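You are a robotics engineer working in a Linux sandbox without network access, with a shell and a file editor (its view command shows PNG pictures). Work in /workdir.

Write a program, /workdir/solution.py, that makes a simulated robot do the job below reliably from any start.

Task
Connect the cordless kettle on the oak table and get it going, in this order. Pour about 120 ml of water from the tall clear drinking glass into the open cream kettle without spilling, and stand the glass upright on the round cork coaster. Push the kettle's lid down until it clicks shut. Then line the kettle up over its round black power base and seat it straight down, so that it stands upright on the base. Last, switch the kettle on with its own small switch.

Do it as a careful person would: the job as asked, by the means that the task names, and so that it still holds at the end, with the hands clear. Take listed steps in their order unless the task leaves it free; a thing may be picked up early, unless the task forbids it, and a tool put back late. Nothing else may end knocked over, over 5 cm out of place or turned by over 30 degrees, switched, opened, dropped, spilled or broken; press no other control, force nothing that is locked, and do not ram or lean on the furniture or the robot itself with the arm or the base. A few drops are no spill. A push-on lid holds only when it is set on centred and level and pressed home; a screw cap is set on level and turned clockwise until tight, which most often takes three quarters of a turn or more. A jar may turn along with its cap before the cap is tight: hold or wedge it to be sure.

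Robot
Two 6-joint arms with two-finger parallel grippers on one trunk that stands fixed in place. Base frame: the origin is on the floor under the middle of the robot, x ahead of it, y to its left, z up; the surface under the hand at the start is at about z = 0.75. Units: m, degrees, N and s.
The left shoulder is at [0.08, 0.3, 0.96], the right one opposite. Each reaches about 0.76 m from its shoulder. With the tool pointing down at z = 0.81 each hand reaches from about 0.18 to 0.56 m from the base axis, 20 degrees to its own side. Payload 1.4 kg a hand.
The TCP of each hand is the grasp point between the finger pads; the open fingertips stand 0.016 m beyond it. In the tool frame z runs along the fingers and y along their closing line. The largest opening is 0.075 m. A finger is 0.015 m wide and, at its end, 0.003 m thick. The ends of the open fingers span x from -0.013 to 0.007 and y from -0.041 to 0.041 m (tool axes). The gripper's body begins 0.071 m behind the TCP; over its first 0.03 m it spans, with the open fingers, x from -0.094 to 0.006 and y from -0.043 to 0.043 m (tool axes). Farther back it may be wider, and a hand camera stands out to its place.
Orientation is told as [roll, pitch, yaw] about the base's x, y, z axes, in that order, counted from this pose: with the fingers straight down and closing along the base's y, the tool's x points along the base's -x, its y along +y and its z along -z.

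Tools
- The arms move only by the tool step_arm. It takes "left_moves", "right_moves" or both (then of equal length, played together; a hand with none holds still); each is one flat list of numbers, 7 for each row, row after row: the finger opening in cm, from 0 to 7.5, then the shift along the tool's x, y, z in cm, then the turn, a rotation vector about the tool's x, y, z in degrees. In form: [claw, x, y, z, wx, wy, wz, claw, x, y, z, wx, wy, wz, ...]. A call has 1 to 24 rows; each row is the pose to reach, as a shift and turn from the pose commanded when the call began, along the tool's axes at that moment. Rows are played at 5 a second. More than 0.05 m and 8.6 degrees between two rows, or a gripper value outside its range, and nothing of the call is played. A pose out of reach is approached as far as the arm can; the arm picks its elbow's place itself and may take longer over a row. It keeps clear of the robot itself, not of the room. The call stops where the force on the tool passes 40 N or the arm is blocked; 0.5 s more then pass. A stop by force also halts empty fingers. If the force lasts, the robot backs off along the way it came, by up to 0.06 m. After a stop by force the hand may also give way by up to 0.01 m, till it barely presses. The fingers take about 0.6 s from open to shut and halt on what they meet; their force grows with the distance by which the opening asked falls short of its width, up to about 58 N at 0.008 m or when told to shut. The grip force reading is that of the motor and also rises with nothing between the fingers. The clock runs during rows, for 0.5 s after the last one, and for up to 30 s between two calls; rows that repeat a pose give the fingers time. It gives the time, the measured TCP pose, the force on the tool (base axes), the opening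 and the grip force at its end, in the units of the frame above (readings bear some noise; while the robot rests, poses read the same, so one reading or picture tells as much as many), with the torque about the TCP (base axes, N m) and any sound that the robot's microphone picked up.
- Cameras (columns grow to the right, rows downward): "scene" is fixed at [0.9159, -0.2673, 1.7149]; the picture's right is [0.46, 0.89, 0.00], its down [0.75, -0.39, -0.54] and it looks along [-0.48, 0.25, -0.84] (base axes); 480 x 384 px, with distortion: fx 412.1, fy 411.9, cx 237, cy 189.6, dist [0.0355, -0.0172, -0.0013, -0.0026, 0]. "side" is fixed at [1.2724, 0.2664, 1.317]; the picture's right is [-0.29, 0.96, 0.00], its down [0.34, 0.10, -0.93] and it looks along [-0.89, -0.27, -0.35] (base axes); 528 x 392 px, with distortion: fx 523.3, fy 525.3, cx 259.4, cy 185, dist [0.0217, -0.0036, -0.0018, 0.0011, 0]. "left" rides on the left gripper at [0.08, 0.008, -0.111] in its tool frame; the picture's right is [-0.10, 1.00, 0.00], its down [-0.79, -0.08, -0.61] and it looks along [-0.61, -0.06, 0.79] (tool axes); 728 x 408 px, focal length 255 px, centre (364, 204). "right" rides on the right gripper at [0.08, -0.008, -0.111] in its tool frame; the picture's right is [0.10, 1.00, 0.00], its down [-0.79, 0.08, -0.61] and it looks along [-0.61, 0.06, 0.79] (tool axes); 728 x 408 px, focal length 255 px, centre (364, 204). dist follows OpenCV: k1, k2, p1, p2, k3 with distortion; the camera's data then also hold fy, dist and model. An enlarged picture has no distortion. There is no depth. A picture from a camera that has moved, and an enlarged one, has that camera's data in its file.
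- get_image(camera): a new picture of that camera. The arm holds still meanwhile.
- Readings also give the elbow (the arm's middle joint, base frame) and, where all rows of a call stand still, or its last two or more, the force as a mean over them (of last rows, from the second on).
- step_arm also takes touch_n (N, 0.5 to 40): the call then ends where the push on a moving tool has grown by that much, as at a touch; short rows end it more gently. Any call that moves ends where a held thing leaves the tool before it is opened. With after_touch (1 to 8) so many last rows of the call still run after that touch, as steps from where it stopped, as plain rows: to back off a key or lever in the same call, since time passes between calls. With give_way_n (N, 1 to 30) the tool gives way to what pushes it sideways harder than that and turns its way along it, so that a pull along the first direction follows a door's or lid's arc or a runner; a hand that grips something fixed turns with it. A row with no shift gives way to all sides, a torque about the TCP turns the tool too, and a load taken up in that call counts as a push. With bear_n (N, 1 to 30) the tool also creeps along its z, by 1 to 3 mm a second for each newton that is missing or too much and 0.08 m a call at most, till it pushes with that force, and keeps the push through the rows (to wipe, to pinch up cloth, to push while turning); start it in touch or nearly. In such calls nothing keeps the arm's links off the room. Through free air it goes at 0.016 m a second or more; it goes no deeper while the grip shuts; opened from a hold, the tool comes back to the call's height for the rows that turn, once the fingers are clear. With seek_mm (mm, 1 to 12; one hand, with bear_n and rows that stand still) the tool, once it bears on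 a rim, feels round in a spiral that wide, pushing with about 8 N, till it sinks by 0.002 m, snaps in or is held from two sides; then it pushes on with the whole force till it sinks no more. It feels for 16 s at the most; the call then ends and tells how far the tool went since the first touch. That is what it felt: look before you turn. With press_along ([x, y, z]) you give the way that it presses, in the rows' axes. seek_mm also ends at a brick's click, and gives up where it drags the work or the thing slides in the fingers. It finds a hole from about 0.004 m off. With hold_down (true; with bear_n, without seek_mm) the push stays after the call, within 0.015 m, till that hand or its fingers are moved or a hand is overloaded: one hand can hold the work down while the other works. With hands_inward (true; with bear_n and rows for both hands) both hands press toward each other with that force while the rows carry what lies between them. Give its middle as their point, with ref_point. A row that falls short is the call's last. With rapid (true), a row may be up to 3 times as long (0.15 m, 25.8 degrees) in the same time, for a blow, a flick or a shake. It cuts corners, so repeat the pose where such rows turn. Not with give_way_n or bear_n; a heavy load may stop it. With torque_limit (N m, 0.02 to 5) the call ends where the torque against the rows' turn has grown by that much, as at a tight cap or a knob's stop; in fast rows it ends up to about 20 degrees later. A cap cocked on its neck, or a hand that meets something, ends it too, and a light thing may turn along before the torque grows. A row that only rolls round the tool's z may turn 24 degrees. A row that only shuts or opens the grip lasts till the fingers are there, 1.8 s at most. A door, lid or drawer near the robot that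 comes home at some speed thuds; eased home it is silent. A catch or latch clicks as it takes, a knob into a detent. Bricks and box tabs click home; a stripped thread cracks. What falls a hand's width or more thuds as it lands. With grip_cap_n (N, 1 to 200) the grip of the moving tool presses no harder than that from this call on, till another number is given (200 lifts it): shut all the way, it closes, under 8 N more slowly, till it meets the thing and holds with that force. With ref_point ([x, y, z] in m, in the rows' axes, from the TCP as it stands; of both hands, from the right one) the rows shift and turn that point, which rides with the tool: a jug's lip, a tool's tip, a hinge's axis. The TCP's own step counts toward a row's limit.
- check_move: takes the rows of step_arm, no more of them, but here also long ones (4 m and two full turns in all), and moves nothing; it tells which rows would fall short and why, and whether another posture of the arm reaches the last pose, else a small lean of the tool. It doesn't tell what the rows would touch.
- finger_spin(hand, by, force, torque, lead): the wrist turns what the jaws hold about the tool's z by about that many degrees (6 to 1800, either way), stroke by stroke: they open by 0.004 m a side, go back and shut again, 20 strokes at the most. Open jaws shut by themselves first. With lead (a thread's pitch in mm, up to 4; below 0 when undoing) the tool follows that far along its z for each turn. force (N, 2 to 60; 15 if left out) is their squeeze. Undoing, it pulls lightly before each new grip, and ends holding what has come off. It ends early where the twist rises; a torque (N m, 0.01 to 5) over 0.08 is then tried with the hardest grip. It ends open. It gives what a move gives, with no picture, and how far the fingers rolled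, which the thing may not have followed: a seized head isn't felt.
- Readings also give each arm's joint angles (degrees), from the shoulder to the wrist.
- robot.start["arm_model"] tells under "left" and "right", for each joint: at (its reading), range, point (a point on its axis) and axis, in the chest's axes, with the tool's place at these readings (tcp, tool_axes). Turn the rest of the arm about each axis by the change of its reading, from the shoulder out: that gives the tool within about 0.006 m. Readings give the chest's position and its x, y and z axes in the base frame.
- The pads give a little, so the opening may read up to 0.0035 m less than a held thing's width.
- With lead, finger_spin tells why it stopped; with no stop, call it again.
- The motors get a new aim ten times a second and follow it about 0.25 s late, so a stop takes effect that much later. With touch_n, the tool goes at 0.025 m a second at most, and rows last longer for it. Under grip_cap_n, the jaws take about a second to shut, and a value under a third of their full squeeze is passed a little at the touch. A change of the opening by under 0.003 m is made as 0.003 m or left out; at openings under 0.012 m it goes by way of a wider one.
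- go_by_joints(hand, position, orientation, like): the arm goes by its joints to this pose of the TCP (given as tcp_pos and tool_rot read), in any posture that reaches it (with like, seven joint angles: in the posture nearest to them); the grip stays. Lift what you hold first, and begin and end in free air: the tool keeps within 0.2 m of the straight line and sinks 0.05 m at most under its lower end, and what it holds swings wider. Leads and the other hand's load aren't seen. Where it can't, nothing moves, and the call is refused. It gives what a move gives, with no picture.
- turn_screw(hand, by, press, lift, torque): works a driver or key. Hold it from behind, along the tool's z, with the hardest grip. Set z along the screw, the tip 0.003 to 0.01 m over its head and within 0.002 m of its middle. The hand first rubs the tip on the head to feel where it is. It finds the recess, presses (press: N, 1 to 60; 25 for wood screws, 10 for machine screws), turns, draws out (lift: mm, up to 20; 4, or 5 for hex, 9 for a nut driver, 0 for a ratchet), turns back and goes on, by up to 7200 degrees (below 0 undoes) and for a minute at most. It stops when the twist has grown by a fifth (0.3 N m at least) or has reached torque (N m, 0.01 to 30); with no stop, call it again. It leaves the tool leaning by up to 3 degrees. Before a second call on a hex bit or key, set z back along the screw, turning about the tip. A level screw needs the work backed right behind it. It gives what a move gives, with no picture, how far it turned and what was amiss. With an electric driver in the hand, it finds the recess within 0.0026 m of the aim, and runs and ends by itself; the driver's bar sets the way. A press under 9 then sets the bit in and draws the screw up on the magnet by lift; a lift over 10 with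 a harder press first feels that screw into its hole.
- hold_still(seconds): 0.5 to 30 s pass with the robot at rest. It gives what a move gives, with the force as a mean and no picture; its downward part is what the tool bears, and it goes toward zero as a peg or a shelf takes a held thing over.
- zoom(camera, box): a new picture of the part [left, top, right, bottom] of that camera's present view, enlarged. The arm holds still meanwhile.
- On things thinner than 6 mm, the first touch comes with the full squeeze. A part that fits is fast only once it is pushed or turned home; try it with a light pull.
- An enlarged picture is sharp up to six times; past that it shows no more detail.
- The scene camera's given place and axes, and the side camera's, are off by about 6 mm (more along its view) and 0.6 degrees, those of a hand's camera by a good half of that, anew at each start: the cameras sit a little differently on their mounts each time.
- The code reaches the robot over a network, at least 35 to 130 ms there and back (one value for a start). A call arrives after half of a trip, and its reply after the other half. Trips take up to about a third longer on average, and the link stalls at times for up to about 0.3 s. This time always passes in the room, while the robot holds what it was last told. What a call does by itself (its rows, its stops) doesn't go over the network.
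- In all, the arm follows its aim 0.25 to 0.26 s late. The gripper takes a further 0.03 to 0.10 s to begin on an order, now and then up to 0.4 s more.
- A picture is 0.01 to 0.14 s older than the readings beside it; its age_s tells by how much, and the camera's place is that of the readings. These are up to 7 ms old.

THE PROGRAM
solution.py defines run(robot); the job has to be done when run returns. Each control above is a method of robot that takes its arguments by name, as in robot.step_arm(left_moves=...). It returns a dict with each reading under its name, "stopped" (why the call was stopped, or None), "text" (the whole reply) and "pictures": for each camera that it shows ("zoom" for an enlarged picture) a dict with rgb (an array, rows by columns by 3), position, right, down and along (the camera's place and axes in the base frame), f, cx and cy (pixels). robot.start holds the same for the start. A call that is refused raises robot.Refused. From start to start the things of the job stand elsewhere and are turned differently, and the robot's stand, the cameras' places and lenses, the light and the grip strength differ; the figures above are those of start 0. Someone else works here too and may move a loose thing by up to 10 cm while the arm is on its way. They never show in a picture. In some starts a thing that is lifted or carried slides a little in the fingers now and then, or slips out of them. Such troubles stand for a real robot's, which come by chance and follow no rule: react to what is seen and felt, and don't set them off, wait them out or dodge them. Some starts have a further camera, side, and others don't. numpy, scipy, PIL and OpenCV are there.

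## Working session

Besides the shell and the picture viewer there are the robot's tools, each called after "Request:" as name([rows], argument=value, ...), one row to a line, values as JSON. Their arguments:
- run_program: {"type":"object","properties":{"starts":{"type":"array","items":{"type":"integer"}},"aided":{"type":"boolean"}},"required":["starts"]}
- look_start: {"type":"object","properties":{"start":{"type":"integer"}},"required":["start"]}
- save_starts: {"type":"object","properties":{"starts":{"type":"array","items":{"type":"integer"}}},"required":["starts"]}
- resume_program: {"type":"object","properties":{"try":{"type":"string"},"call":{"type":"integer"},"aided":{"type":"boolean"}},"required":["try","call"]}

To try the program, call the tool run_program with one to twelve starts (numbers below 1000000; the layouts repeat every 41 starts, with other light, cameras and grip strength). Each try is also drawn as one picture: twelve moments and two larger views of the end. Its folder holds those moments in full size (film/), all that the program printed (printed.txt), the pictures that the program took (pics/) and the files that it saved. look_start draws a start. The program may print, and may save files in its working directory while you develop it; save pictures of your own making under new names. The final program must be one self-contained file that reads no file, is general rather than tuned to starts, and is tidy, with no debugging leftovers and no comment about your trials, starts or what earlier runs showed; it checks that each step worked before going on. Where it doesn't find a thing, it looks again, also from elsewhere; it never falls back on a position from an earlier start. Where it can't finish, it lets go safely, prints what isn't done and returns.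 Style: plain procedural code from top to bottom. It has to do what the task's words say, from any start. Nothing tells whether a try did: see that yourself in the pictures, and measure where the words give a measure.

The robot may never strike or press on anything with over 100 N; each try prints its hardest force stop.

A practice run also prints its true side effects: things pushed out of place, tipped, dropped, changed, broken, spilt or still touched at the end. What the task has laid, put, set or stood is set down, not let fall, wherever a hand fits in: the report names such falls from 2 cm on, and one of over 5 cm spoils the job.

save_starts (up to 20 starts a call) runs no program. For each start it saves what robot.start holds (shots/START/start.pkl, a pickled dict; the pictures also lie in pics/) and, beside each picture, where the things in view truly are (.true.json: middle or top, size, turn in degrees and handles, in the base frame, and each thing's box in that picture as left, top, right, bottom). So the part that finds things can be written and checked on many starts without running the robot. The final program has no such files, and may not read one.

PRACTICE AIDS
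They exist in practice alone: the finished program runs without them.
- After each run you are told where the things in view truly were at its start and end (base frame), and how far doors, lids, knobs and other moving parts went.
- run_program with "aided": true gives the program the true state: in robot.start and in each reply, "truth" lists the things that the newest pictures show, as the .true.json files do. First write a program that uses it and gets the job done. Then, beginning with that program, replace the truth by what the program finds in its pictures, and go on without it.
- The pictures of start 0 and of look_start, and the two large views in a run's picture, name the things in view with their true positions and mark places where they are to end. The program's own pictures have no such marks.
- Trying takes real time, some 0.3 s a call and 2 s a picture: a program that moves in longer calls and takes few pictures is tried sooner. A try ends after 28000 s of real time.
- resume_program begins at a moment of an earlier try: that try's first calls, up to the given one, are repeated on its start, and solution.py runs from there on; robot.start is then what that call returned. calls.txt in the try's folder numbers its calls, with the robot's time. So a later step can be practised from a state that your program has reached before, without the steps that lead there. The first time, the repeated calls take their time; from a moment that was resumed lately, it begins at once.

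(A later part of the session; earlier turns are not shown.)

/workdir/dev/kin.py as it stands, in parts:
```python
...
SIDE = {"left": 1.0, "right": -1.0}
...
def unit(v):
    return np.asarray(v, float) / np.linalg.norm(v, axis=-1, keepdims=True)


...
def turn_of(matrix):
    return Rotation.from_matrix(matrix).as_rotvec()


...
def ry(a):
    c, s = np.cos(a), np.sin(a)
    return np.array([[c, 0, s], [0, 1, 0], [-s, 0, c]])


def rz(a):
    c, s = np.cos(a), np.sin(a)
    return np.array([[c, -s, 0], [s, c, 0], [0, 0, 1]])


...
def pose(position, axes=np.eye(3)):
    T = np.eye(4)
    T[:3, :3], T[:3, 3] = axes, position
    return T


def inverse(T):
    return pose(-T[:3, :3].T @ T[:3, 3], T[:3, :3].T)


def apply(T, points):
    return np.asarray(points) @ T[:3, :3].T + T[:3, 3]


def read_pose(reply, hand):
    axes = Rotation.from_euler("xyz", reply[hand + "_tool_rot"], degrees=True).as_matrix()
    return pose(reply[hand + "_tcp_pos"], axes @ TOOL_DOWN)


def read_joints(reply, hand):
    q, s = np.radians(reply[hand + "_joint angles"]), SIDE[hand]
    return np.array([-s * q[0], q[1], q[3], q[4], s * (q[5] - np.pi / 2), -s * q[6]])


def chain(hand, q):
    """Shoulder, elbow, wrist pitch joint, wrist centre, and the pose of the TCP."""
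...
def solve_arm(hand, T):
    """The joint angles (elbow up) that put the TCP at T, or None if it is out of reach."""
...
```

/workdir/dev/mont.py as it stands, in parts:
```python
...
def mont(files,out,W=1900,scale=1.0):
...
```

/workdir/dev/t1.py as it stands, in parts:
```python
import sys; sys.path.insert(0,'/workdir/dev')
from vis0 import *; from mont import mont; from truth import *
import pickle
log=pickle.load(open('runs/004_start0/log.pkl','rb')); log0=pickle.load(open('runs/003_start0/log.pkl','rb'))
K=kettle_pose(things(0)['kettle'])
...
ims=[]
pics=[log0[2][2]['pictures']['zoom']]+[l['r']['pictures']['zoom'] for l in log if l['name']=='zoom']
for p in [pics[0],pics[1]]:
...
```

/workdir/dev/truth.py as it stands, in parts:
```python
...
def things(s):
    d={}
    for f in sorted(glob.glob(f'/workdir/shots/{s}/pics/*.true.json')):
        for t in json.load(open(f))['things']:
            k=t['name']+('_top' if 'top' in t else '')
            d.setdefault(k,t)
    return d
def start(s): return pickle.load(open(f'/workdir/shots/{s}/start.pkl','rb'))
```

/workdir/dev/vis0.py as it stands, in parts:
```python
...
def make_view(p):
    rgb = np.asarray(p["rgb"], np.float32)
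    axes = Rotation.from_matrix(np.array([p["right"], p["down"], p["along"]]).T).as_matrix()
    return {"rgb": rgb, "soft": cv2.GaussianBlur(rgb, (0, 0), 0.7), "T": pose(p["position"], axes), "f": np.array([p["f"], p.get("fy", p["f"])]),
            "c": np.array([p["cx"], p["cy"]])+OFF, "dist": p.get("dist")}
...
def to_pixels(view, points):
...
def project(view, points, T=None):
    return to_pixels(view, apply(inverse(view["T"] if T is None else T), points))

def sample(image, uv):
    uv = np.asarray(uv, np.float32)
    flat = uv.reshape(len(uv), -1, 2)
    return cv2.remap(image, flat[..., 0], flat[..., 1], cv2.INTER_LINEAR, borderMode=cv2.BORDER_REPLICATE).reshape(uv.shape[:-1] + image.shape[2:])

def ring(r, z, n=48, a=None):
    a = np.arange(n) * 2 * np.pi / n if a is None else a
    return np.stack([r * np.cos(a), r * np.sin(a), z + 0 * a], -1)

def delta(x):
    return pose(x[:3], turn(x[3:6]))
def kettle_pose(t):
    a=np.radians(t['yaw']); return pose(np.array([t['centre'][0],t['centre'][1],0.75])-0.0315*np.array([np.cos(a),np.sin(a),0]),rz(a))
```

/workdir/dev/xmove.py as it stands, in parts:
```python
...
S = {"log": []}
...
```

View /workdir/v/a.jpg

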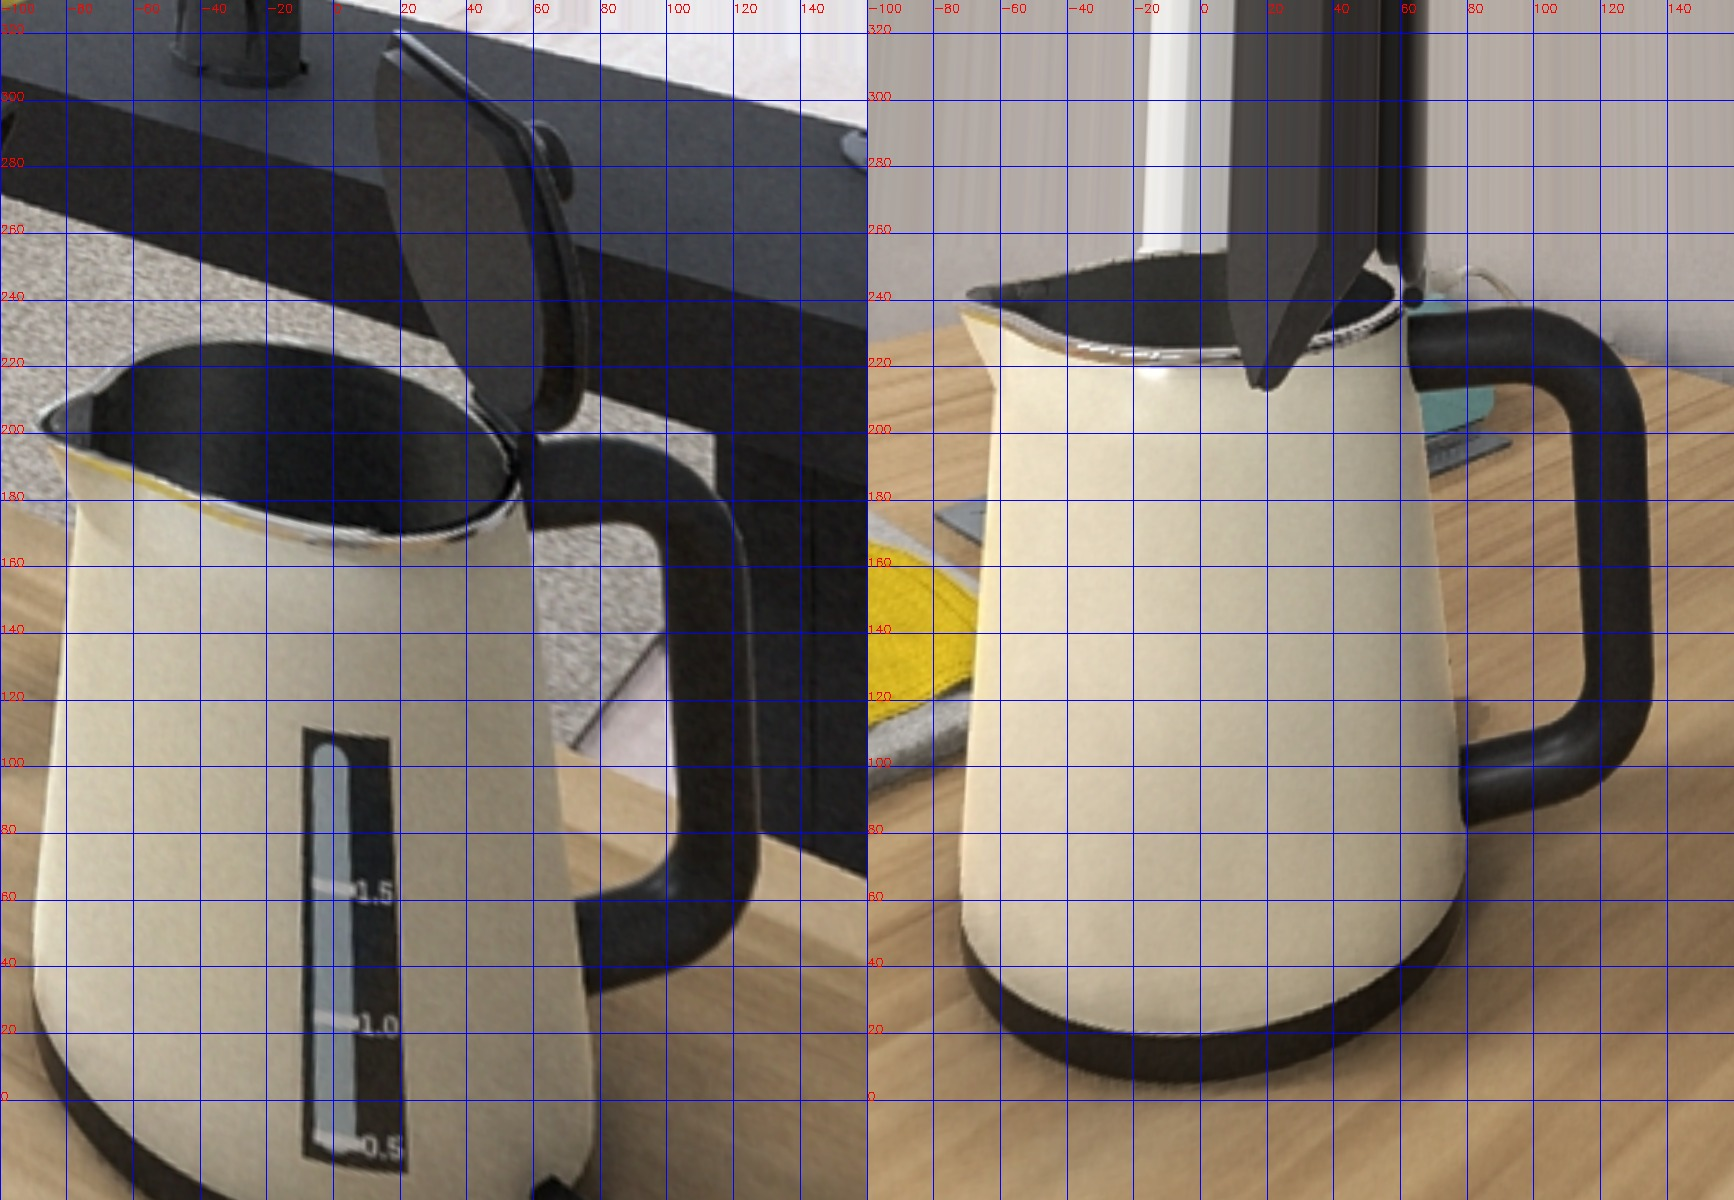

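```bash
cd /workdir; cat > dev/shape.py <<'E'
import sys; sys.path.insert(0,'/workdir/dev')
from vis0 import *
DARK,ANY,LINE=0,1,2
SH=dict(r0=0.076,r1=0.078,r2=0.0775,r3=0.0725,r4=0.066,r5=0.0605,band_z=0.017,band_r=0.0762,foot_r=0.075,foot_z=0.003,
 mouth_r=0.057,mouth_z=0.196,rim_r=0.0605,rim_z=0.192,
 h0z=0.184,h1x=0.124,h1z=0.184,h2x=0.129,h2z=0.058,h3z=0.044,hr=0.0115,hry=0.0115,hc=0.025,
 lid_r=0.06,lid_cut=-0.05,lid_z0=0.197,lid_z1=0.202,lid_x=0.0,plug_r=0.055,plug_z=0.19,knob_r=0.014,knob_z=0.222,knob_x=0.0,knob_h=0.003,
 sw0=0.099,sw1=0.127,sww=0.013,swz=0.023,swh=0.003)
PZ=np.array([0.018,0.028,0.04,0.085,0.14,0.19])
HINGE=np.array([0.062,0,0.199])
def handle_path(s):
    a,b,c,d=[np.array([x,0,z]) for x,z in ((0.06,s['h0z']),(s['h1x'],s['h1z']),(s['h2x'],s['h2z']),(0.075,s['h3z']))]
    t=np.linspace(0,1,7)[:,None]; k=s['hc']
    def corner(p,q,r):
        u,v=q+k*unit(p-q),q+k*unit(r-q); return (1-t)**2*u+2*t*(1-t)*q+t*t*v
    c1,c2=corner(a,b,c),corner(b,c,d)
    return np.vstack([np.linspace(a,c1[0],6)[:-1],c1,np.linspace(c1[-1],c2[0],12)[1:-1],c2,np.linspace(c2[-1],d,5)[1:]])
def curve(P,eye,inside,closed=True):
    t=np.roll(P,-1,0)-np.roll(P,1,0) if closed else np.gradient(P,axis=0)
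    m=unit(np.cross(t,P-eye)); return P,m*np.sign(np.sum(m*(P-inside),-1))[:,None]
def sides(z,r,eye):
    slope=np.gradient(r,z); d=np.hypot(*eye[:2]); a0=np.arctan2(eye[1],eye[0])
    c=np.clip((r+slope*(eye[2]-z))/d,-1,1)
    P=[];M=[]
    for sg in (-1,1):
        a=a0+sg*np.arccos(c); P.append(ring(r,z,a=a)); M.append(unit(ring(1,-slope,a=a)))
    return np.vstack(P),np.vstack(M),np.tile(abs(c)<0.95,2)
def lid_T(ang):
    return pose(HINGE,ry(ang))@pose(-HINGE)
def lid_ring(r,z,s,cut=None):
    P=ring(r,z,48); cut=s['lid_cut']+(s['lid_r']-r)*0 if cut is None else cut
    P[:,0]=np.maximum(P[:,0],cut); P[:,0]+=s['lid_x']; return P
def inside_kettle(X,s,ang,tol=0.002):
    r=np.hypot(X[...,0],X[...,1]); z=X[...,2]
    body=(r<np.interp(z,PZ,[s['r%d'%i] for i in range(6)])-tol)&(z<0.196-tol)&(z>0)
    L=apply(inverse(lid_T(ang)),X)
    lid=(np.hypot(L[...,0],L[...,1])<s['lid_r']-tol)&(abs(L[...,2]-0.198)<0.007)&(L[...,0]>s['lid_cut']+tol)
    H=handle_path(s)
    hd=np.zeros(X.shape[:-1],bool); near=(abs(X[...,1])<0.012)&(X[...,0]>0.05)
    hd[near]=np.min(np.linalg.norm(X[near][:,None]-H,axis=-1),1)<s['hr']-tol
    return body|lid|hd
def kettle_contour(s,eye,ang):
    out=[]
    def add(name,kind,P,M,ok=None): out.append((name,kind,P,M,np.ones(len(P),bool) if ok is None else ok))
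    z=np.linspace(0.024,0.175,24); P,M,ok=sides(z,np.interp(z,PZ,[s['r%d'%i] for i in range(6)]),eye); add('side',ANY,P,M,ok)
    P,M=curve(ring(s['band_r'],s['band_z'],64),eye,0); M=M*np.sign(M[:,2:]); front=np.sum(unit(P*[1,1,0])*unit(eye-P),1)>0.15; add('band',DARK,P,M,front)
    P,M=curve(ring(s['foot_r'],s['foot_z'],64),eye,0); M=-M*np.sign(M[:,2:]); add('foot',DARK,P,M,front)
    P,M=curve(ring(s['mouth_r'],s['mouth_z'],48),eye,[0,0,s['mouth_z']]); add('mouth',DARK,P,M,(P[:,0]>-0.045)&(P[:,0]<0.054)&(eye[2]>0.23)&(ang>1))
    H=handle_path(s); t=unit(np.gradient(H,axis=0)); m=unit(np.cross(t,H-eye))
    ext=np.sqrt((m[:,1:2]*s['hry'])**2+(1-m[:,1:2]**2)*s['hr']**2)
    ok=(np.abs(np.sum(t*unit(H-eye),1))<0.85)&(np.hypot(H[:,0],0)>np.interp(H[:,2],PZ,[s['r%d'%i] for i in range(6)])+0.008)
    for sg in (-1,1): add('handle',DARK,H+sg*m*ext,sg*m,ok)
    L=lid_T(ang); e=apply(inverse(L),eye)
    def hull(name,rings,L,e,ok=None):
        allp=np.vstack(rings); c=allp.mean(0)
        for R in rings:
            P,M=curve(R,e,R.mean(0)); good=((allp@M.T)-np.sum(P*M,1)).max(0)<0.0004
            add(name,DARK,apply(L,P),M@L[:3,:3].T,good if ok is None else good&ok(P))
    hull('lid',[lid_ring(s['lid_r'],s['lid_z0'],s),lid_ring(s['lid_r'],s['lid_z1'],s),lid_ring(s['plug_r'],s['plug_z'],s)],L,e,lambda P:P[:,0]<0.052)
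    hull('knob',[ring(s['knob_r'],s['knob_z']+d,16)+[s['knob_x'],0,0] for d in (-s['knob_h'],s['knob_h'])],L,e)
    W=pose([0,0,0],rz(-np.pi/3)); u=np.array([-.6,-.2,.2,.6]); sq=np.vstack([np.c_[u,-np.ones(4)],np.c_[np.ones(4),u],np.c_[-u,np.ones(4)],np.c_[-np.ones(4),-u]])
    sq=sq*[(s['sw1']-s['sw0'])/2,s['sww']]+[(s['sw1']+s['sw0'])/2,0]
    ee=apply(inverse(W),eye)
    tt=np.repeat([[1,0,0],[0,1,0],[-1,0,0],[0,-1,0]],4,0)
    for d in (-1,1):
        P=np.c_[sq,np.full(16,s['swz']+d*s['swh'])]; M=unit(np.cross(tt,P-ee)); M*=np.sign(np.sum(M*(P-P.mean(0)),1))[:,None]
        add('switch',DARK,apply(W,P),M@W[:3,:3].T,(M[:,2]*d>0)&(np.arange(16)<12))
    names=np.concatenate([[o[0]]*len(o[2]) for o in out]); kind=np.concatenate([[o[1]]*len(o[2]) for o in out])
    return np.vstack([o[2] for o in out]),np.vstack([o[3] for o in out]),kind,np.concatenate([o[4] for o in out]),names
def unhidden(P,M,eye,s,ang,names):
    Q=P+0.002*M*(names!='mouth')[:,None]*(names!='band')[:,None]; X=Q[:,None]+unit(eye-Q)[:,None]*np.arange(0.008,0.26,0.005)[:,None]
    vis=~inside_kettle(X,s,ang).any(1)
    behind=Q[:,None]-unit(eye-Q)[:,None]*np.arange(0.0,0.1,0.004)[:,None]
    L=apply(inverse(lid_T(ang)),behind)
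    onlid=((np.hypot(L[...,0],L[...,1])<s['lid_r']+0.002)&(abs(L[...,2]-0.198)<0.004)).any(1)
    return vis&~(onlid&(names=='knob'))
def base_contour(s,eye):
    out=[]
    P,M=curve(ring(s['base_r'],s['base_z'],64),eye,[0,0,s['base_z']]); back=np.sum(unit(P*[1,1,0])*unit(eye-P),1)<-0.03
    P2,M2=curve(ring(s['base_r0'],s['base_z0'],64),eye,[0,0,0]); front=np.sum(unit(P*[1,1,0])*unit(eye-P),1)>0.03
    return np.vstack([P,P2]),np.vstack([M,M2]),np.zeros(128,int),np.r_[back,front],np.array(['btop']*64+['bfoot']*64)
SH.update(base_r=0.0895,base_z=0.023,base_r0=0.0895,base_z0=0.001)
GRIP=np.array([[303,170],[311,178],[311,300],[425,300],[425,178],[436,170],[490,235],[575,300],[535,375],[535,408],[220,408],[170,300],[255,232]])
def own_mask(hand):
    m=np.zeros((408,728),np.uint8); G=GRIP.copy()
    G=np.array([[300,160],[315,175],[315,285],[422,285],[422,175],[436,160],[495,228],[578,295],[535,375],[535,408],[215,408],[168,300],[250,225]])
    cv2.fillPoly(m,[G],1); return m
def profiles(view,uv,n,R):
    s=np.arange(-R-1,R+1.01,0.5); t=n[:,::-1]*[1,-1]
    X=uv[:,None,None]+s[None,:,None,None]*n[:,None,None]+np.array([-1.2,0,1.2])[None,None,:,None]*t[:,None,None]
    I=sample(view['soft'],X).mean(2)
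    return s[2:-2],I
def strength(I,kind):
    g=(I[:,3:-1]-I[:,1:-3]); lum=I.mean(-1)
    inner=lum[:,:-4]
    dark=g.mean(-1)/(inner+20)*60
    anyy=np.linalg.norm(g,axis=-1)/1.7+1.5*np.linalg.norm(g-g.mean(-1,keepdims=True),axis=-1)
    return np.where((kind==DARK)[:,None],dark,anyy), np.where((kind==DARK)[:,None],g.mean(-1),anyy)
def match(view,Tc,To,P,M,kind,ok,R):
    A=inverse(Tc)@To; X=apply(A,P); uv=to_pixels(view,X); n=unit((M@A[:3,:3].T)[:,:2]); h,w=view['rgb'].shape[:2]
    ok=ok&(X[:,2]>0.02)&(uv[:,0]>3)&(uv[:,0]<w-4)&(uv[:,1]>3)&(uv[:,1]<h-4)
    if 'mask' in view: ok&=sample(view['mask'],uv[:,None])[:,0]==0
    s,I=profiles(view,uv,n,R); S,G=strength(I,kind)
    peak=(G>=np.roll(G,1,1))&(G>=np.roll(G,-1,1)); peak[:,[0,-1]]=False
    sc=np.where(peak,np.minimum(S,25+0.1*S)*np.exp(-0.5*(s/(0.7*R))**2),-1); j=np.clip(sc.argmax(1),1,len(s)-2); i=np.arange(len(j))
    a,b,c=G[i,j-1],G[i,j],G[i,j+1]; off=s[j]+0.5*np.clip(0.5*(a-c)/np.minimum(a-2*b+c,-1e-6),-.5,.5)
    good=ok&(sc[i,j]>0)&(S[i,j]>3)
    return good,n,np.sum(n*uv,1)+off,uv,ok
E
cat > dev/fitshape.py <<'E'
from shape import *; from truth import *; from mont import mont
import pickle
np.set_printoptions(precision=2,suppress=True,linewidth=200)
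log=pickle.load(open('runs/004_start0/log.pkl','rb')); log0=pickle.load(open('runs/003_start0/log.pkl','rb'))
th=things(0); K=kettle_pose(th['kettle']); B=pose([*th['kettle base']['centre'][:2],0.75]); ANG=np.radians(81.8)
views=[]
g=0
for l in log:
    for c,p in l['r'].get('pictures',{}).items():
        cam=l['kw']['camera']; v=make_view(p); v['cam']=cam
        if c in SIDE: v['mask']=own_mask(c); g+=1
        if cam in SIDE:
            v['g']='h%d'%g; v['reply']=l['reply']
            if c=='zoom':
                m=own_mask(cam); b=l['kw']['box']; v['mask']=cv2.resize(m[b[1]:b[3],b[0]:b[2]],(728,408))
        else: v['g']=cam
        if c in('scene','side'): continue
        views.append(v)
for i in (0,2,4):
    v=make_view(log0[i][2]['pictures']['zoom']); v['cam']=v['g']=log0[i][1]['camera']; views.append(v)
for c in ('scene','side'):
    v=make_view(start(0)['pictures'][c]); v['cam']=v['g']=c; views.append(v)
groups={v['g']:np.zeros(6) for v in views}
def contours(s,Tc,vis=True):
    eye=apply(inverse(K),Tc[:3,3]); P,M,kind,ok,names=kettle_contour(s,eye,ANG)
    if vis: ok=ok&unhidden(P,M,eye,s,ANG,names)
    P2,M2,k2,ok2,n2=base_contour(s,apply(inverse(B),Tc[:3,3]))
    return np.vstack([apply(K,P),apply(B,P2)]),np.vstack([M@K[:3,:3].T,M2]),np.r_[kind,k2],np.r_[ok,ok2],np.r_[names,n2]
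def coarse(v):
    # search the rotation error on a grid
    P,M,kind,ok,names=contours(SH,v['T']); best=(-1,None)
    lum=np.log(cv2.GaussianBlur(v['rgb'].mean(-1),(0,0),2.5)+20); gx,gy=cv2.Sobel(lum,5,1,0),cv2.Sobel(lum,5,0,1)
    ok&=kind==DARK; P,M=P[ok],M[ok]
    for a in np.arange(-9,9.1,.7):
      for b in np.arange(-9,9.1,.7):
        for c in (-4,0,4):
            x=np.r_[0,0,0,np.radians([a,b,c])]; A=inverse(v['T']@delta(x)); uv=to_pixels(v,apply(A,P)); n=unit((M@A[:3,:3].T)[:,:2])
            o=(uv[:,0]>0)&(uv[:,0]<727)&(uv[:,1]>0)&(uv[:,1]<407)&(sample(v['mask'],uv[:,None])[:,0]==0)
            sc=(np.clip(sample(gx,uv[:,None])[:,0]*n[:,0]+sample(gy,uv[:,None])[:,0]*n[:,1],-.5,1)*o).sum()
            if sc>best[0]: best=(sc,x)
    return best[1]
import os
if os.path.exists('dev/fit.pkl'): groups,S0=pickle.load(open('dev/fit.pkl','rb')); SH.update(S0)
else:
    for v in views:
        if v['g'][0]=='h' and not groups[v['g']].any(): groups[v['g']]=coarse(v)
def fitgroup(gn,Rs):
    for R in Rs:
        ms=[]
        for v in views:
            if v['g']!=gn: continue
            Tc=v['T']@delta(groups[gn]); P,M,kind,ok,names=contours(SH,Tc)
            good,n,d,uv,ok=match(v,Tc,np.eye(4),P,M,kind,ok,R*(2 if v['f'][0]>1000 else 1)); ms.append((v,P[good],n[good],d[good]))
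        def res(x): return np.concatenate([np.sum(project(v,P,v['T']@delta(x))*n,1)-d for v,P,n,d in ms]+[x/np.array([.02]*3+[.1]*3)])
        groups[gn]=least_squares(res,groups[gn],loss='cauchy',f_scale=R/5,x_scale=0.01).x
if not os.path.exists('dev/fit.pkl'):
    for gn in groups: fitgroup(gn,[16,12,8,6,4,4])
keys=[k for k in SH if k not in('base_r','lid_x')]; gs=list(groups)
S00=dict(SH)
for it in range(3):
    rowsJ=[];rowsr=[]
    for v in views:
        x=groups[v['g']]; Tc=v['T']@delta(x); P,M,kind,ok,names=contours(SH,Tc)
        good,n,d,uv,ok=match(v,Tc,np.eye(4),P,M,kind,ok,(5 if v['f'][0]<1000 else 10)); v['last']=(good,n,d,uv,ok)
        f=lambda P,x:(np.sum(project(v,P,v['T']@delta(x))*n,1)-d)[good]
        r=f(P,x); J=np.zeros((len(r),len(keys)+6*len(gs)))
        for i,k in enumerate(keys):
            s=dict(SH); s[k]+=1e-5; J[:,i]=(f(contours(s,Tc,False)[0],x)-r)/1e-5
        for i in range(6):
            y=x.copy(); y[i]+=1e-6; J[:,len(keys)+6*gs.index(v['g'])+i]=(f(P,y)-r)/1e-6
        sig=0.5*max(1,(v['f'][0]/500)**.7); rowsJ.append(J/sig); rowsr.append(r/sig)
    J=np.vstack(rowsJ); r=np.concatenate(rowsr); J[np.abs(J).max(1)>1e5]=0
    pri=np.r_[[1/0.002]*len(keys),np.tile([1/.015]*3+[1/.1]*3,len(gs))]
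    for k in ('mouth_z','r1','base_z'): pri[keys.index(k)]=1/0.00002
    x0=np.r_[[SH[k]-S00[k] for k in keys],np.concatenate([groups[g] for g in gs])]; dx=np.zeros(len(pri))
    for _ in range(10):
        w=1/(1+((r+J@dx)/1.5)**2); dx=-np.linalg.solve(J.T@(J*w[:,None])+np.diag(pri**2),J.T@(w*r)+pri**2*x0)
    for i,k in enumerate(keys): SH[k]+=dx[i]
    for i,g in enumerate(gs): groups[g]=groups[g]+dx[len(keys)+6*i:][:6]
    print(it,np.median(abs(r+J@dx)))
print({k:round(float(v)*1000,1) for k,v in SH.items()})
pickle.dump((groups,SH),open('dev/fit.pkl','wb'))
ims=[];seen=set();out=[]
for v in views:
    good,n,d,uv,ok=v['last']; im=cv2.resize(v['rgb'].astype(np.uint8)[:,:,::-1],None,fx=1,fy=1); r=d-np.sum(n*uv,1)
    for p,g_,o,rr in zip(uv,good,ok,r):
        if o: cv2.circle(im,tuple(np.round(p*16).astype(int)),20,(0,255,0) if g_ and abs(rr)<1 else (0,0,255),-1,shift=4)
    cv2.putText(im,v['g'],(5,20),0,.6,(255,0,0),2); ims.append(im)
    if v['g'] in seen: continue
    seen.add(v['g']); x=groups[v['g']]
    if v['cam'] in SIDE:
        Tr=read_pose(v['reply'],v['cam']); Tt=v['T']@delta(x)@inverse(v['T'])@Tr; out.append((v['cam'],read_joints(v['reply'],v['cam']),Tr,Tt,v['T']))
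        q=solve_arm(v['cam'],Tt)
        print(v['g'],v['cam'],'%.2f'%np.mean((good&(abs(r)<1))[ok]),'q',np.degrees(out[-1][1]).round(),'dpos',(Tt[:3,3]-Tr[:3,3])*1000,'rot(tool)',np.degrees(turn_of(Tr[:3,:3].T@Tt[:3,:3])),'dq',None if q is None else np.degrees(q-out[-1][1]))
    else: print(v['g'],x[:3]*1000,np.degrees(x[3:]))
pickle.dump(out,open('dev/err0.pkl','wb'))
mont([ims[i] for i in (2,4,7,18,21,23)]+ims[-8:-2],'v/a.jpg',W=2200)
E
time python3 dev/fitshape.py >/dev/null; python3 dev/fitshape.py
```

```text
0 0.3628571402298602
1 0.36211616593153406
2 0.3609903040207552
{'r0': 77.8, 'r1': 78.0, 'r2': 77.1, 'r3': 72.4, 'r4': 66.3, 'r5': 60.5, 'band_z': 16.9, 'band_r': 78.5, 'foot_r': 77.5, 'foot_z': 2.4, 'mouth_r': 55.0, 'mouth_z': 196.1, 'rim_r': 60.5, 'rim_z': 192.0, 'h0z': 178.2, 'h1x': 120.4, 'h1z': 181.7, 'h2x': 128.4, 'h2z': 48.3, 'h3z': 37.2, 'hr': 11.2, 'hry': 11.1, 'hc': 32.0, 'lid_r': 58.5, 'lid_cut': -41.9, 'lid_z0': 199.2, 'lid_z1': 201.5, 'lid_x': 0.0, 'plug_r': 52.3, 'plug_z': 192.4, 'knob_r': 9.8, 'knob_z': 221.6, 'knob_x': -12.9, 'knob_h': 4.3, 'sw0': 99.0, 'sw1': 125.7, 'sww': 12.0, 'swz': 22.8, 'swh': 2.2, 'base_r': 89.5, 'base_z': 23.0, 'base_r0': 90.2, 'base_z0': 2.6}
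h1 right 0.86 q [ 0. -1. 97. 65.  0.  0.] dpos [-4.61 -2.66 -4.27] rot(tool) [ 2.03  4.15 -2.11] dq [ 1.03  2.82 -2.34  3.67 -2.35 -1.14]
h2 right 0.97 q [  6. -28. 118.  47.   9. -10.] dpos [ -1.2   -5.6  -15.58] rot(tool) [ 1.3   4.51 -1.53] dq [ 0.57  2.58 -0.02  1.65 -2.4  -1.69]
h3 right 0.94 q [ -6. -29. 122.  46.  18.  40.] dpos [ -6.62   3.09 -18.7 ] rot(tool) [ 3.83  1.47 -0.6 ] dq [ 2.59  0.59  1.62  0.98 -3.56  0.48]
h4 right 0.91 q [ 17. -34. 124.  44.   2. -61.] dpos [  3.3   -5.96 -13.16] rot(tool) [-2.8   3.87 -2.04] dq [ 0.03  3.24 -0.55  1.5  -2.09 -2.07]
h5 right 0.91 q [  6.   5.  78.  67.   6. -12.] dpos [-2.76 -2.77 -8.87] rot(tool) [ 1.05  4.67 -2.01] dq [ 0.98  2.87 -2.52  3.8  -2.6  -1.57]
h6 right 0.83 q [-13.  30.  51.  81.  30. -58.] dpos [-1.49  2.77 -8.47] rot(tool) [-2.19  3.84 -0.2 ] dq [ 1.3   4.04 -5.62  5.26 -2.51 -0.87]
h7 right 0.81 q [-17.  30.  72.  61.  52. -68.] dpos [  2.45   4.34 -13.12] rot(tool) [-2.24  3.34  1.31] dq [ 1.46  3.89 -4.65  4.32 -2.63 -0.55]
h8 right 1.00 q [-16. -14. 109.  38.  42.  58.] dpos [  2.16   3.43 -18.99] rot(tool) [ 3.37  0.54 -0.02] dq [ 1.49  1.76  0.48  1.12 -2.35 -1.34]
h9 right 0.89 q [   1.  -29.  120.   34.   29. -108.] dpos [  7.53  -0.23 -17.31] rot(tool) [-4.47  0.84  0.  ] dq [ 1.65  3.29 -1.05  1.66 -3.55 -0.88]
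h10 right 0.96 q [ 38.  -8. 102.  47. -12.  14.] dpos [  1.11 -13.36 -12.46] rot(tool) [ 3.14  3.43 -3.32] dq [-0.57  1.79 -0.3   2.51 -1.96 -2.89]
h11 right 0.95 q [  4. -17. 130.  18.   8.  -7.] dpos [ -1.24  -3.08 -16.47] rot(tool) [ 1.27  4.65 -1.65] dq [ 0.97  3.28 -1.3   2.36 -2.54 -1.58]
h12 right 0.98 q [  6.  -8. 141.  -8.   7.  -5.] dpos [ -0.58  -5.   -17.7 ] rot(tool) [ 1.42  4.43 -1.69] dq [ 0.45  3.36 -1.65  2.54 -2.21 -1.86]
h13 right 0.96 q [ 0. -2. 98. 65.  0. -1.] dpos [-5.35 -0.53 -3.9 ] rot(tool) [ 1.96  4.11 -2.36] dq [ 1.45  2.62 -2.2   3.78 -2.47 -0.89]
h14 right 0.91 q [-37. -10.  99.  66.  17. -33.] dpos [ -0.47   5.31 -11.53] rot(tool) [-1.31  4.17 -1.18] dq [ 2.07  2.37 -0.34  1.83 -2.04 -0.42]
h15 left 0.97 q [-0. -2. 97. 65.  0. -0.] dpos [-3.67 -1.04  1.35] rot(tool) [ 2.38 -0.17 -4.85] dq [ 1.91 -1.03  0.74  0.1  -3.06 -2.97]
h16 left 0.95 q [  1. -23. 114.  53. -27.  31.] dpos [-9.09  0.45  0.81] rot(tool) [ 1.48 -1.61 -4.54] dq [ 2.67 -1.53  1.14  0.79 -3.62 -2.44]
h17 left 0.95 q [ -4. -33. 123.  51. -24.  86.] dpos [-8.58  4.53 -2.35] rot(tool) [-0.39 -1.78 -4.68] dq [ 3.21 -1.44  0.91  1.14 -3.7  -2.21]
h18 left 0.92 q [ 12. -20. 115.  53. -33. -18.] dpos [-4.31  0.33  6.53] rot(tool) [ 2.54  0.06 -4.33] dq [ 2.6  -0.71  0.42  0.89 -3.84 -2.21]
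h19 left 0.80 q [  9.  39.  55.  70. -53.  71.] dpos [-8.61 10.65  4.26] rot(tool) [-0.33 -2.84 -4.83] dq [ 2.38 -1.24  2.23  0.05 -3.21 -2.6 ]
h20 left 0.79 q [  0.  39.  85.  13. -62.  44.] dpos [-8.02 11.52  4.6 ] rot(tool) [ 0.79 -1.53 -4.19] dq [ 1.98 -0.62  0.38  1.88 -2.9  -1.99]
h21 left 0.94 q [ -4.  28.  59.  61. -34.  41.] dpos [-9.02  7.99  2.47] rot(tool) [ 1.01 -1.92 -4.9 ] dq [ 2.08 -2.06  3.21 -0.9  -3.11 -3.28]
h22 left 0.90 q [-20.  13.  61.  72. -12.  17.] dpos [-7.46  2.58  3.03] rot(tool) [ 1.56 -0.44 -4.6 ] dq [ 1.43 -1.02  0.57  0.8  -2.41 -3.37]
h23 left 0.95 q [-51.  -2.  99.  42.  18. -19.] dpos [-6.9   2.09 -4.19] rot(tool) [ 1.13  0.76 -3.84] dq [ 0.5  -1.49  2.14 -0.38 -1.75 -3.57]
h24 left 0.96 q [  1. -24. 115.  52. -27.  32.] dpos [-10.16   1.67  -1.15] rot(tool) [ 1.49 -2.   -4.51] dq [ 3.28 -2.06  1.99  0.34 -4.32 -2.06]
h25 left 0.97 q [ 0. -3. 98. 65. -0.  0.] dpos [-3.72 -1.45  1.61] rot(tool) [ 2.5  -0.25 -4.86] dq [ 2.   -0.95  0.7   0.01 -3.25 -2.9 ]
side [10.52 -1.43 -1.64] [-0.26 -0.03  0.08]
scene [ 0.98 -0.07 14.51] [ 0.06  0.39 -0.3 ]
real	0m17.184s
user	0m17.213s
sys	0m0.676s
```

View /workdir/v/a.jpg

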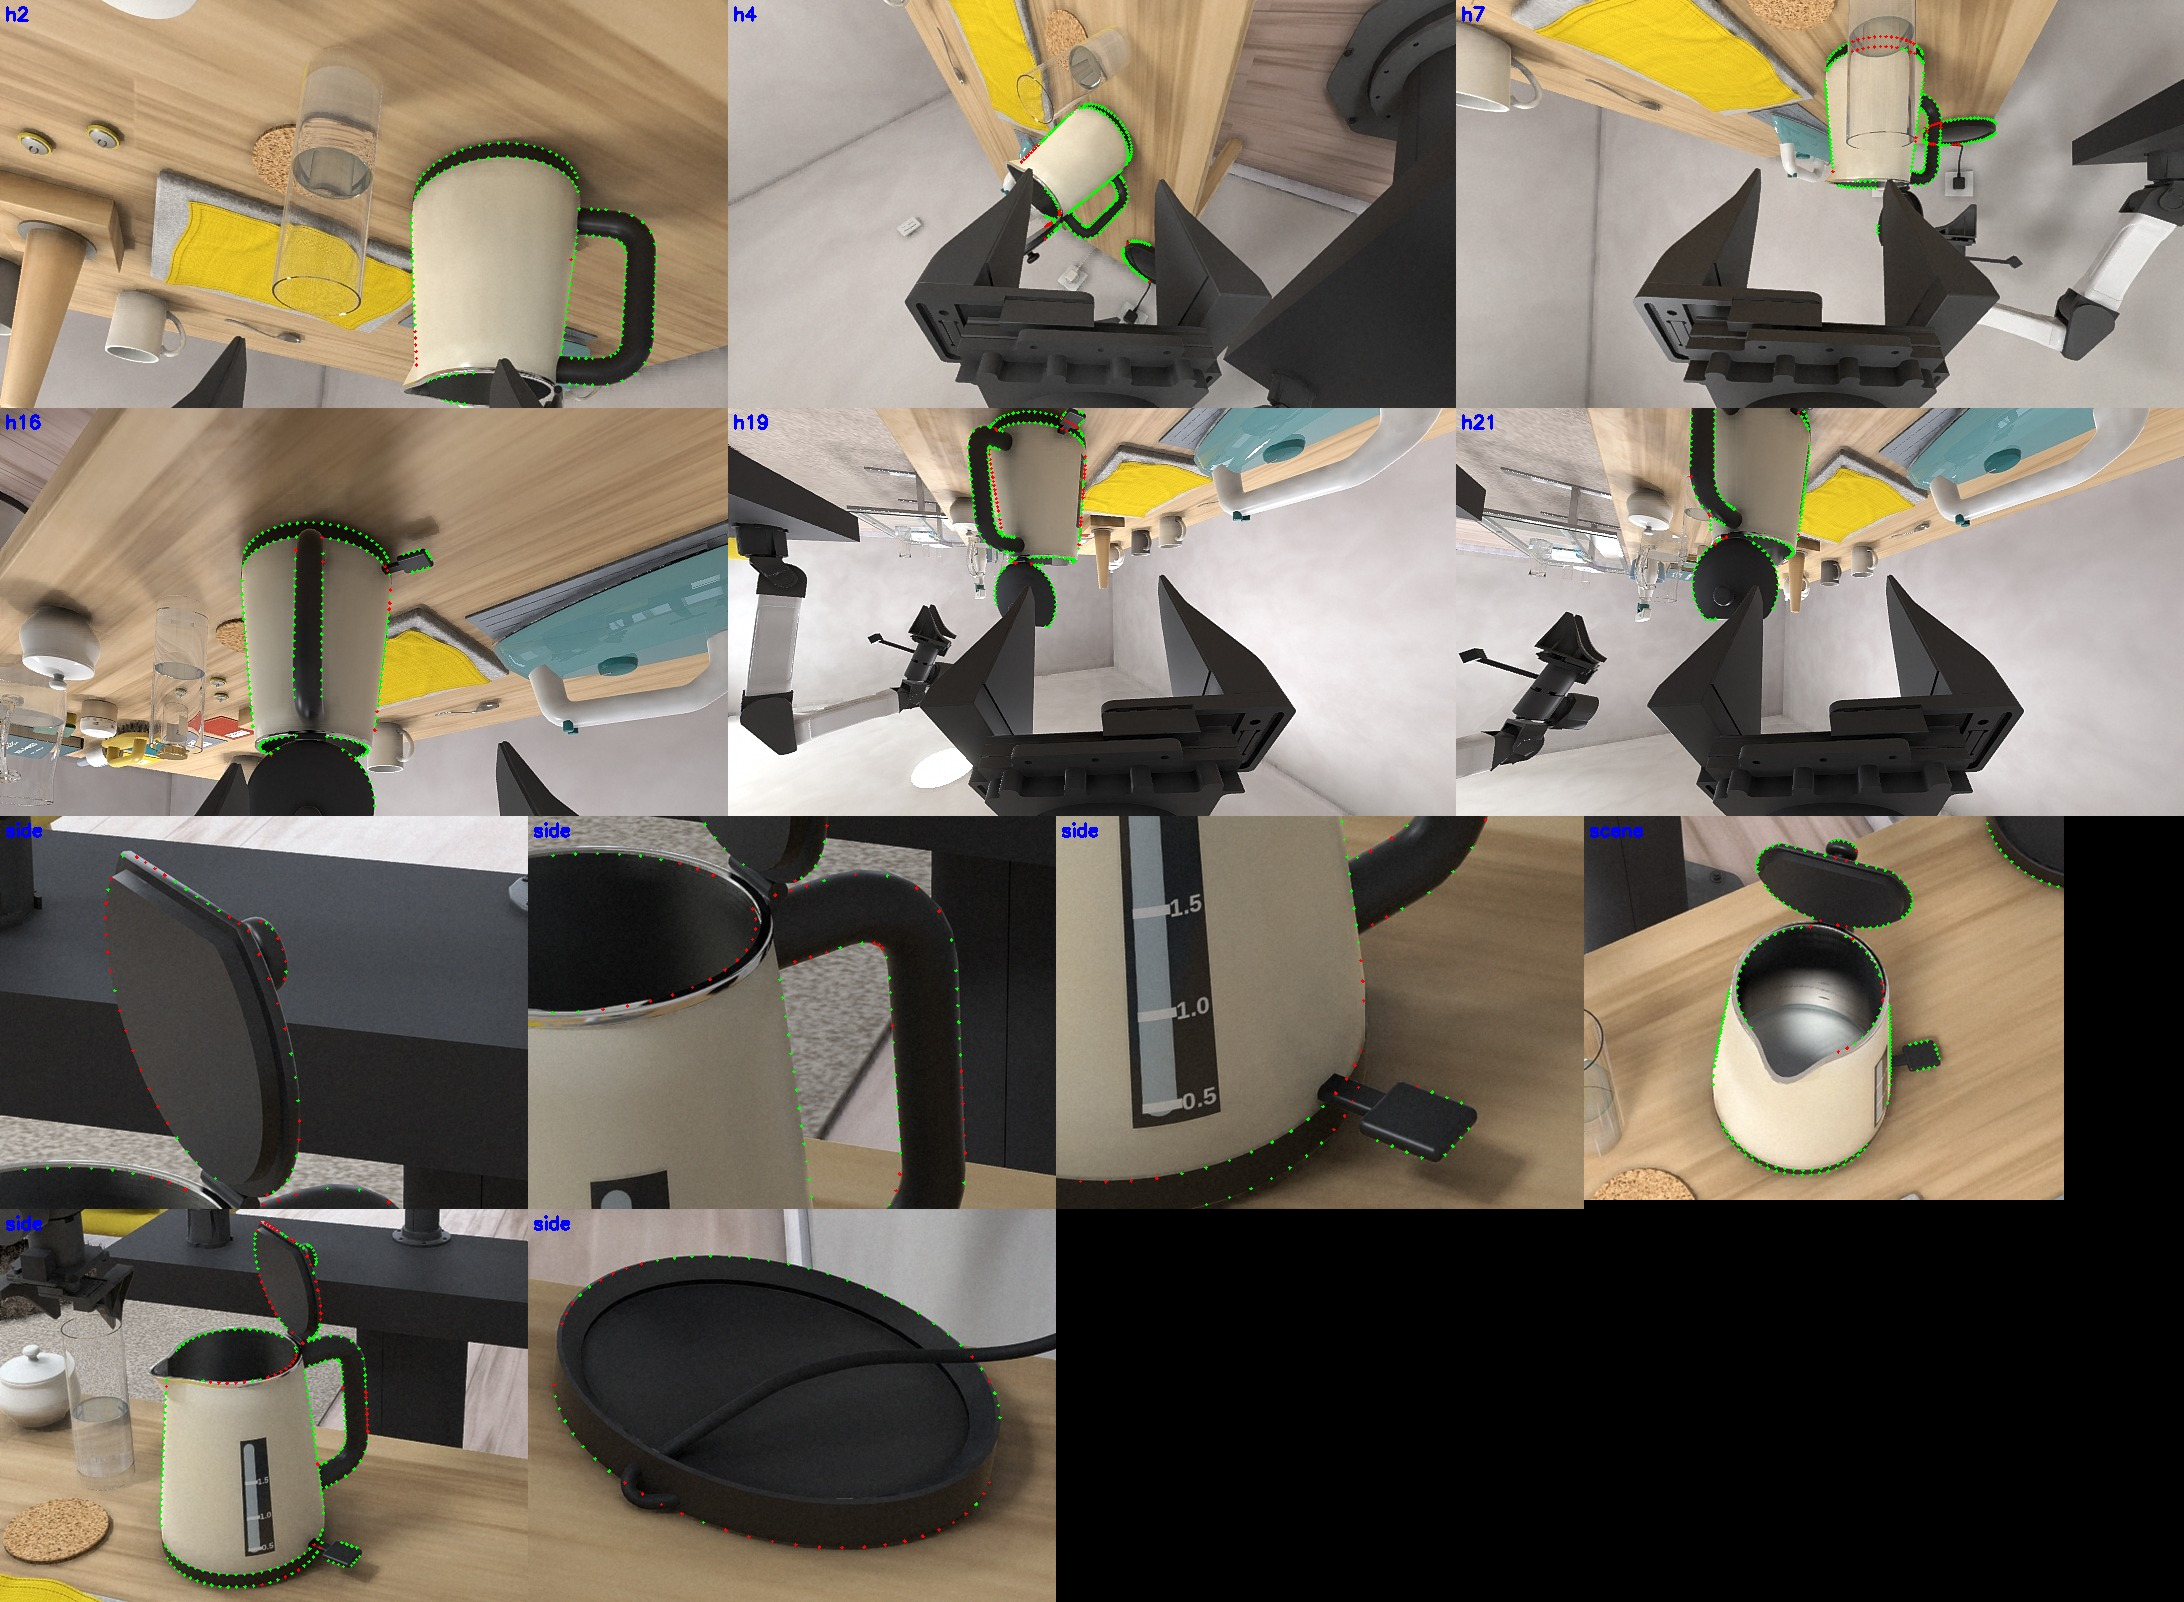

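```bash
cd /workdir; cat > dev/t2.py <<'E'
from shape import *; import pickle
np.set_printoptions(precision=2,suppress=True,linewidth=200)
D=pickle.load(open('dev/err0.pkl','rb'))
def torques(h,q):
    # gravity torque per joint for rough masses
    def U(q):
        P,T=chain(h,q); return 9.81*(1.3*(P[0,2]+P[1,2])/2+1.0*(P[1,2]+P[2,2])/2+0.45*P[2,2]+0.4*P[3,2]+0.7*(P[3,2]+0.06*T[2,2]))
    return np.array([-(U(q+1e-4*e)-U(q))/1e-4 for e in np.eye(6)])
for h in SIDE:
    d=[x for x in D if x[0]==h]
    for name,use in [('off',[0]),('off+mount',[0,1]),('off+mount+sag',[0,1,2]),('off+mount+base',[0,1,3]),('off+mount+gain',[0,1,4]),('all',[0,1,2,3,4])]:
        def model(x,q,Tr):
            x=x.reshape(5,6)*np.array([i in use for i in range(5)])[:,None]
            q=solve_arm(h,Tr)
            b=pose([0.06,0.3*SIDE[h],0.92])
            return b@delta(x[3])@inverse(b)@chain(h,q+x[0]+x[2]*torques(h,q)+x[4]*q)[1]@delta(x[1])
        def res(x,pr=True):
            r=[]
            for _,q,Tr,Tt,C in d:
                M=model(x,q,Tr); r+=[(Tt[:3,3]-M[:3,3])/0.002,turn_of(Tt[:3,:3]@M[:3,:3].T)/0.005]
            return np.r_[np.concatenate(r),x/np.r_[[.1]*6,[.005]*3,[.02]*3,[.02]*6,[.005]*3,[.02]*3,[.03]*6]]
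        x=least_squares(res,np.zeros(30),x_scale=.01).x; r=res(x)[:-30].reshape(-1,6)*([2]*3+[0.286]*3)
        x=x.reshape(5,6)
        print(h,name,'rms',np.sqrt((r**2).mean(0)),'off',np.degrees(x[0]),'mount',x[1,:3]*1000,np.degrees(x[1,3:]),*[('\n    ',i,np.degrees(x[i])) for i in use[2:]])
        if name=='off+mount': print(r)
E
python3 dev/t2.py
```

```text
left off rms [2.58 2.29 2.31 0.26 0.36 0.19] off [ 1.9  -1.13  1.2   0.15 -2.99 -3.13] mount [0. 0. 0.] [0. 0. 0.]
left off+mount rms [1.61 1.28 1.08 0.3  0.25 0.24] off [ 1.67 -0.51  1.14 -0.4  -2.72 -3.22] mount [ 1.66 -1.56 -4.84] [ 0.12 -0.23 -0.07]
[[ 2.22  2.23 -0.01 -0.1  -0.2  -0.04]
 [-0.69  0.46  0.17 -0.11 -0.08 -0.07]
 [-1.02  0.96  0.77 -0.03 -0.2   0.31]
 [ 1.35  1.17  0.63 -0.3  -0.15 -0.5 ]
 [-1.26  0.22 -0.77 -0.16  0.23  0.35]
 [ 1.65 -1.84  1.13  0.41  0.35 -0.11]
 [-1.58 -0.05 -0.87 -0.1   0.11  0.32]
 [-1.25 -0.92  1.12  0.44  0.12  0.07]
 [-2.06 -0.5  -2.28  0.52 -0.37 -0.21]
 [-1.7   1.64 -1.62 -0.37 -0.39 -0.09]
 [ 2.16  1.83  0.19 -0.21 -0.26 -0.07]]
left off+mount+sag rms [1.63 1.36 1.1  0.28 0.2  0.23] off [ 1.76 -0.99  0.24 -0.57 -2.73 -3.16] mount [ 1.29 -1.65 -4.  ] [ 0.16 -0.15 -0.06] ('\n    ', 2, array([-0.  ,  0.05,  0.18,  0.41, -0.32,  0.  ]))
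left off+mount+base rms [0.93 0.57 1.07 0.17 0.18 0.22] off [ 1.26  0.67  0.34 -0.   -2.73 -3.69] mount [ 1.49 -1.96 -3.08] [ 0.05  0.01 -0.07] ('\n    ', 3, array([-0.01,  0.24, -0.18,  0.02, -1.17,  0.05]))
left off+mount+gain rms [1.62 1.02 1.13 0.28 0.16 0.15] off [ 1.81 -0.76  1.64 -0.19 -2.65 -3.06] mount [ 2.02 -1.66 -3.74] [ 0.19  0.01 -0.06] ('\n    ', 4, array([ 0.38,  0.09, -0.24, -0.31,  0.36, -0.37]))
left all rms [0.86 0.53 0.97 0.16 0.12 0.14] off [ 1.32  0.27 -0.25 -0.49 -2.75 -3.51] mount [ 1.44 -2.15 -2.38] [ 0.07  0.09 -0.05] ('\n    ', 2, array([ 0.  ,  0.02,  0.2 ,  0.37, -0.16,  0.  ])) ('\n    ', 3, array([ 0.03,  0.22, -0.13, -0.06, -1.17,  0.05])) ('\n    ', 4, array([ 0.08,  0.19, -0.06,  0.13, -0.16, -0.31]))
right off rms [3.58 3.67 4.14 0.27 0.28 0.28] off [ 0.89  2.3  -0.86  2.63 -2.41 -1.52] mount [0. 0. 0.] [0. 0. 0.]
right off+mount rms [2.97 3.32 3.6  0.28 0.24 0.26] off [ 0.82  1.49 -1.06  3.48 -2.42 -1.52] mount [-0.68 -1.61  6.15] [-0.13  0.19  0.  ]
[[ 2.45  3.15  5.06  0.04  0.03 -0.26]
 [ 0.63 -0.49 -3.49 -0.23 -0.   -0.22]
 [-3.45  6.27 -3.58  0.03 -0.3  -0.61]
 [ 3.31 -1.9  -3.24 -0.12  0.14 -0.11]
 [ 1.15  1.69  4.03 -0.19  0.1   0.05]
 [ 3.53  0.07  6.7   0.13 -0.13 -0.12]
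 [ 5.62 -1.97  2.67  0.14  0.21 -0.14]
 [-0.72  1.46 -1.5  -0.22 -0.52  0.43]
 [ 4.25 -2.38 -2.83 -0.15  0.24 -0.22]
 [ 1.01 -5.43 -0.55 -0.6  -0.1  -0.11]
 [ 0.    1.09 -2.42 -0.23  0.24 -0.05]
 [-0.57 -1.19 -2.06 -0.22  0.08 -0.11]
 [ 1.57  5.26  5.52 -0.02 -0.03  0.01]
 [ 5.13  5.23 -0.65  0.63 -0.48  0.34]]
right off+mount+sag rms [2.58 3.23 2.64 0.28 0.31 0.25] off [ 0.94  1.92 -5.45  3.44 -2.68 -1.4 ] mount [ 0.33 -1.43  5.3 ] [-0.26  0.24  0.  ] ('\n    ', 2, array([-0.  , -0.04,  0.76, -0.18, -1.42,  0.  ]))
right off+mount+base rms [1.43 1.38 1.12 0.14 0.17 0.26] off [ 0.69  0.59  0.75  3.34 -2.31 -1.48] mount [ 1.8  -2.57 -2.04] [-0.25  0.17  0.04] ('\n    ', 3, array([ 0.83,  0.21, -0.21, -0.26, -0.8 ,  0.03]))
right off+mount+gain rms [2.23 2.69 2.4  0.27 0.3  0.28] off [ 0.92  2.02 -3.92  2.71 -2.58 -1.47] mount [ 0.26 -1.22  4.99] [-0.22  0.1  -0.01] ('\n    ', 4, array([-0.75,  0.2 ,  1.34,  0.86,  0.13, -0.22]))
right all rms [1.37 1.35 1.16 0.09 0.13 0.24] off [ 0.68  1.03 -1.17  3.26 -2.19 -1.52] mount [ 1.8  -2.46 -1.15] [-0.24  0.14  0.04] ('\n    ', 2, array([ 0.  ,  0.02,  0.15, -0.02, -0.07,  0.  ])) ('\n    ', 3, array([ 0.73,  0.19, -0.18, -0.29, -0.98,  0.03])) ('\n    ', 4, array([-0.52,  0.07,  0.37,  0.19, -0.31, -0.17]))
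```

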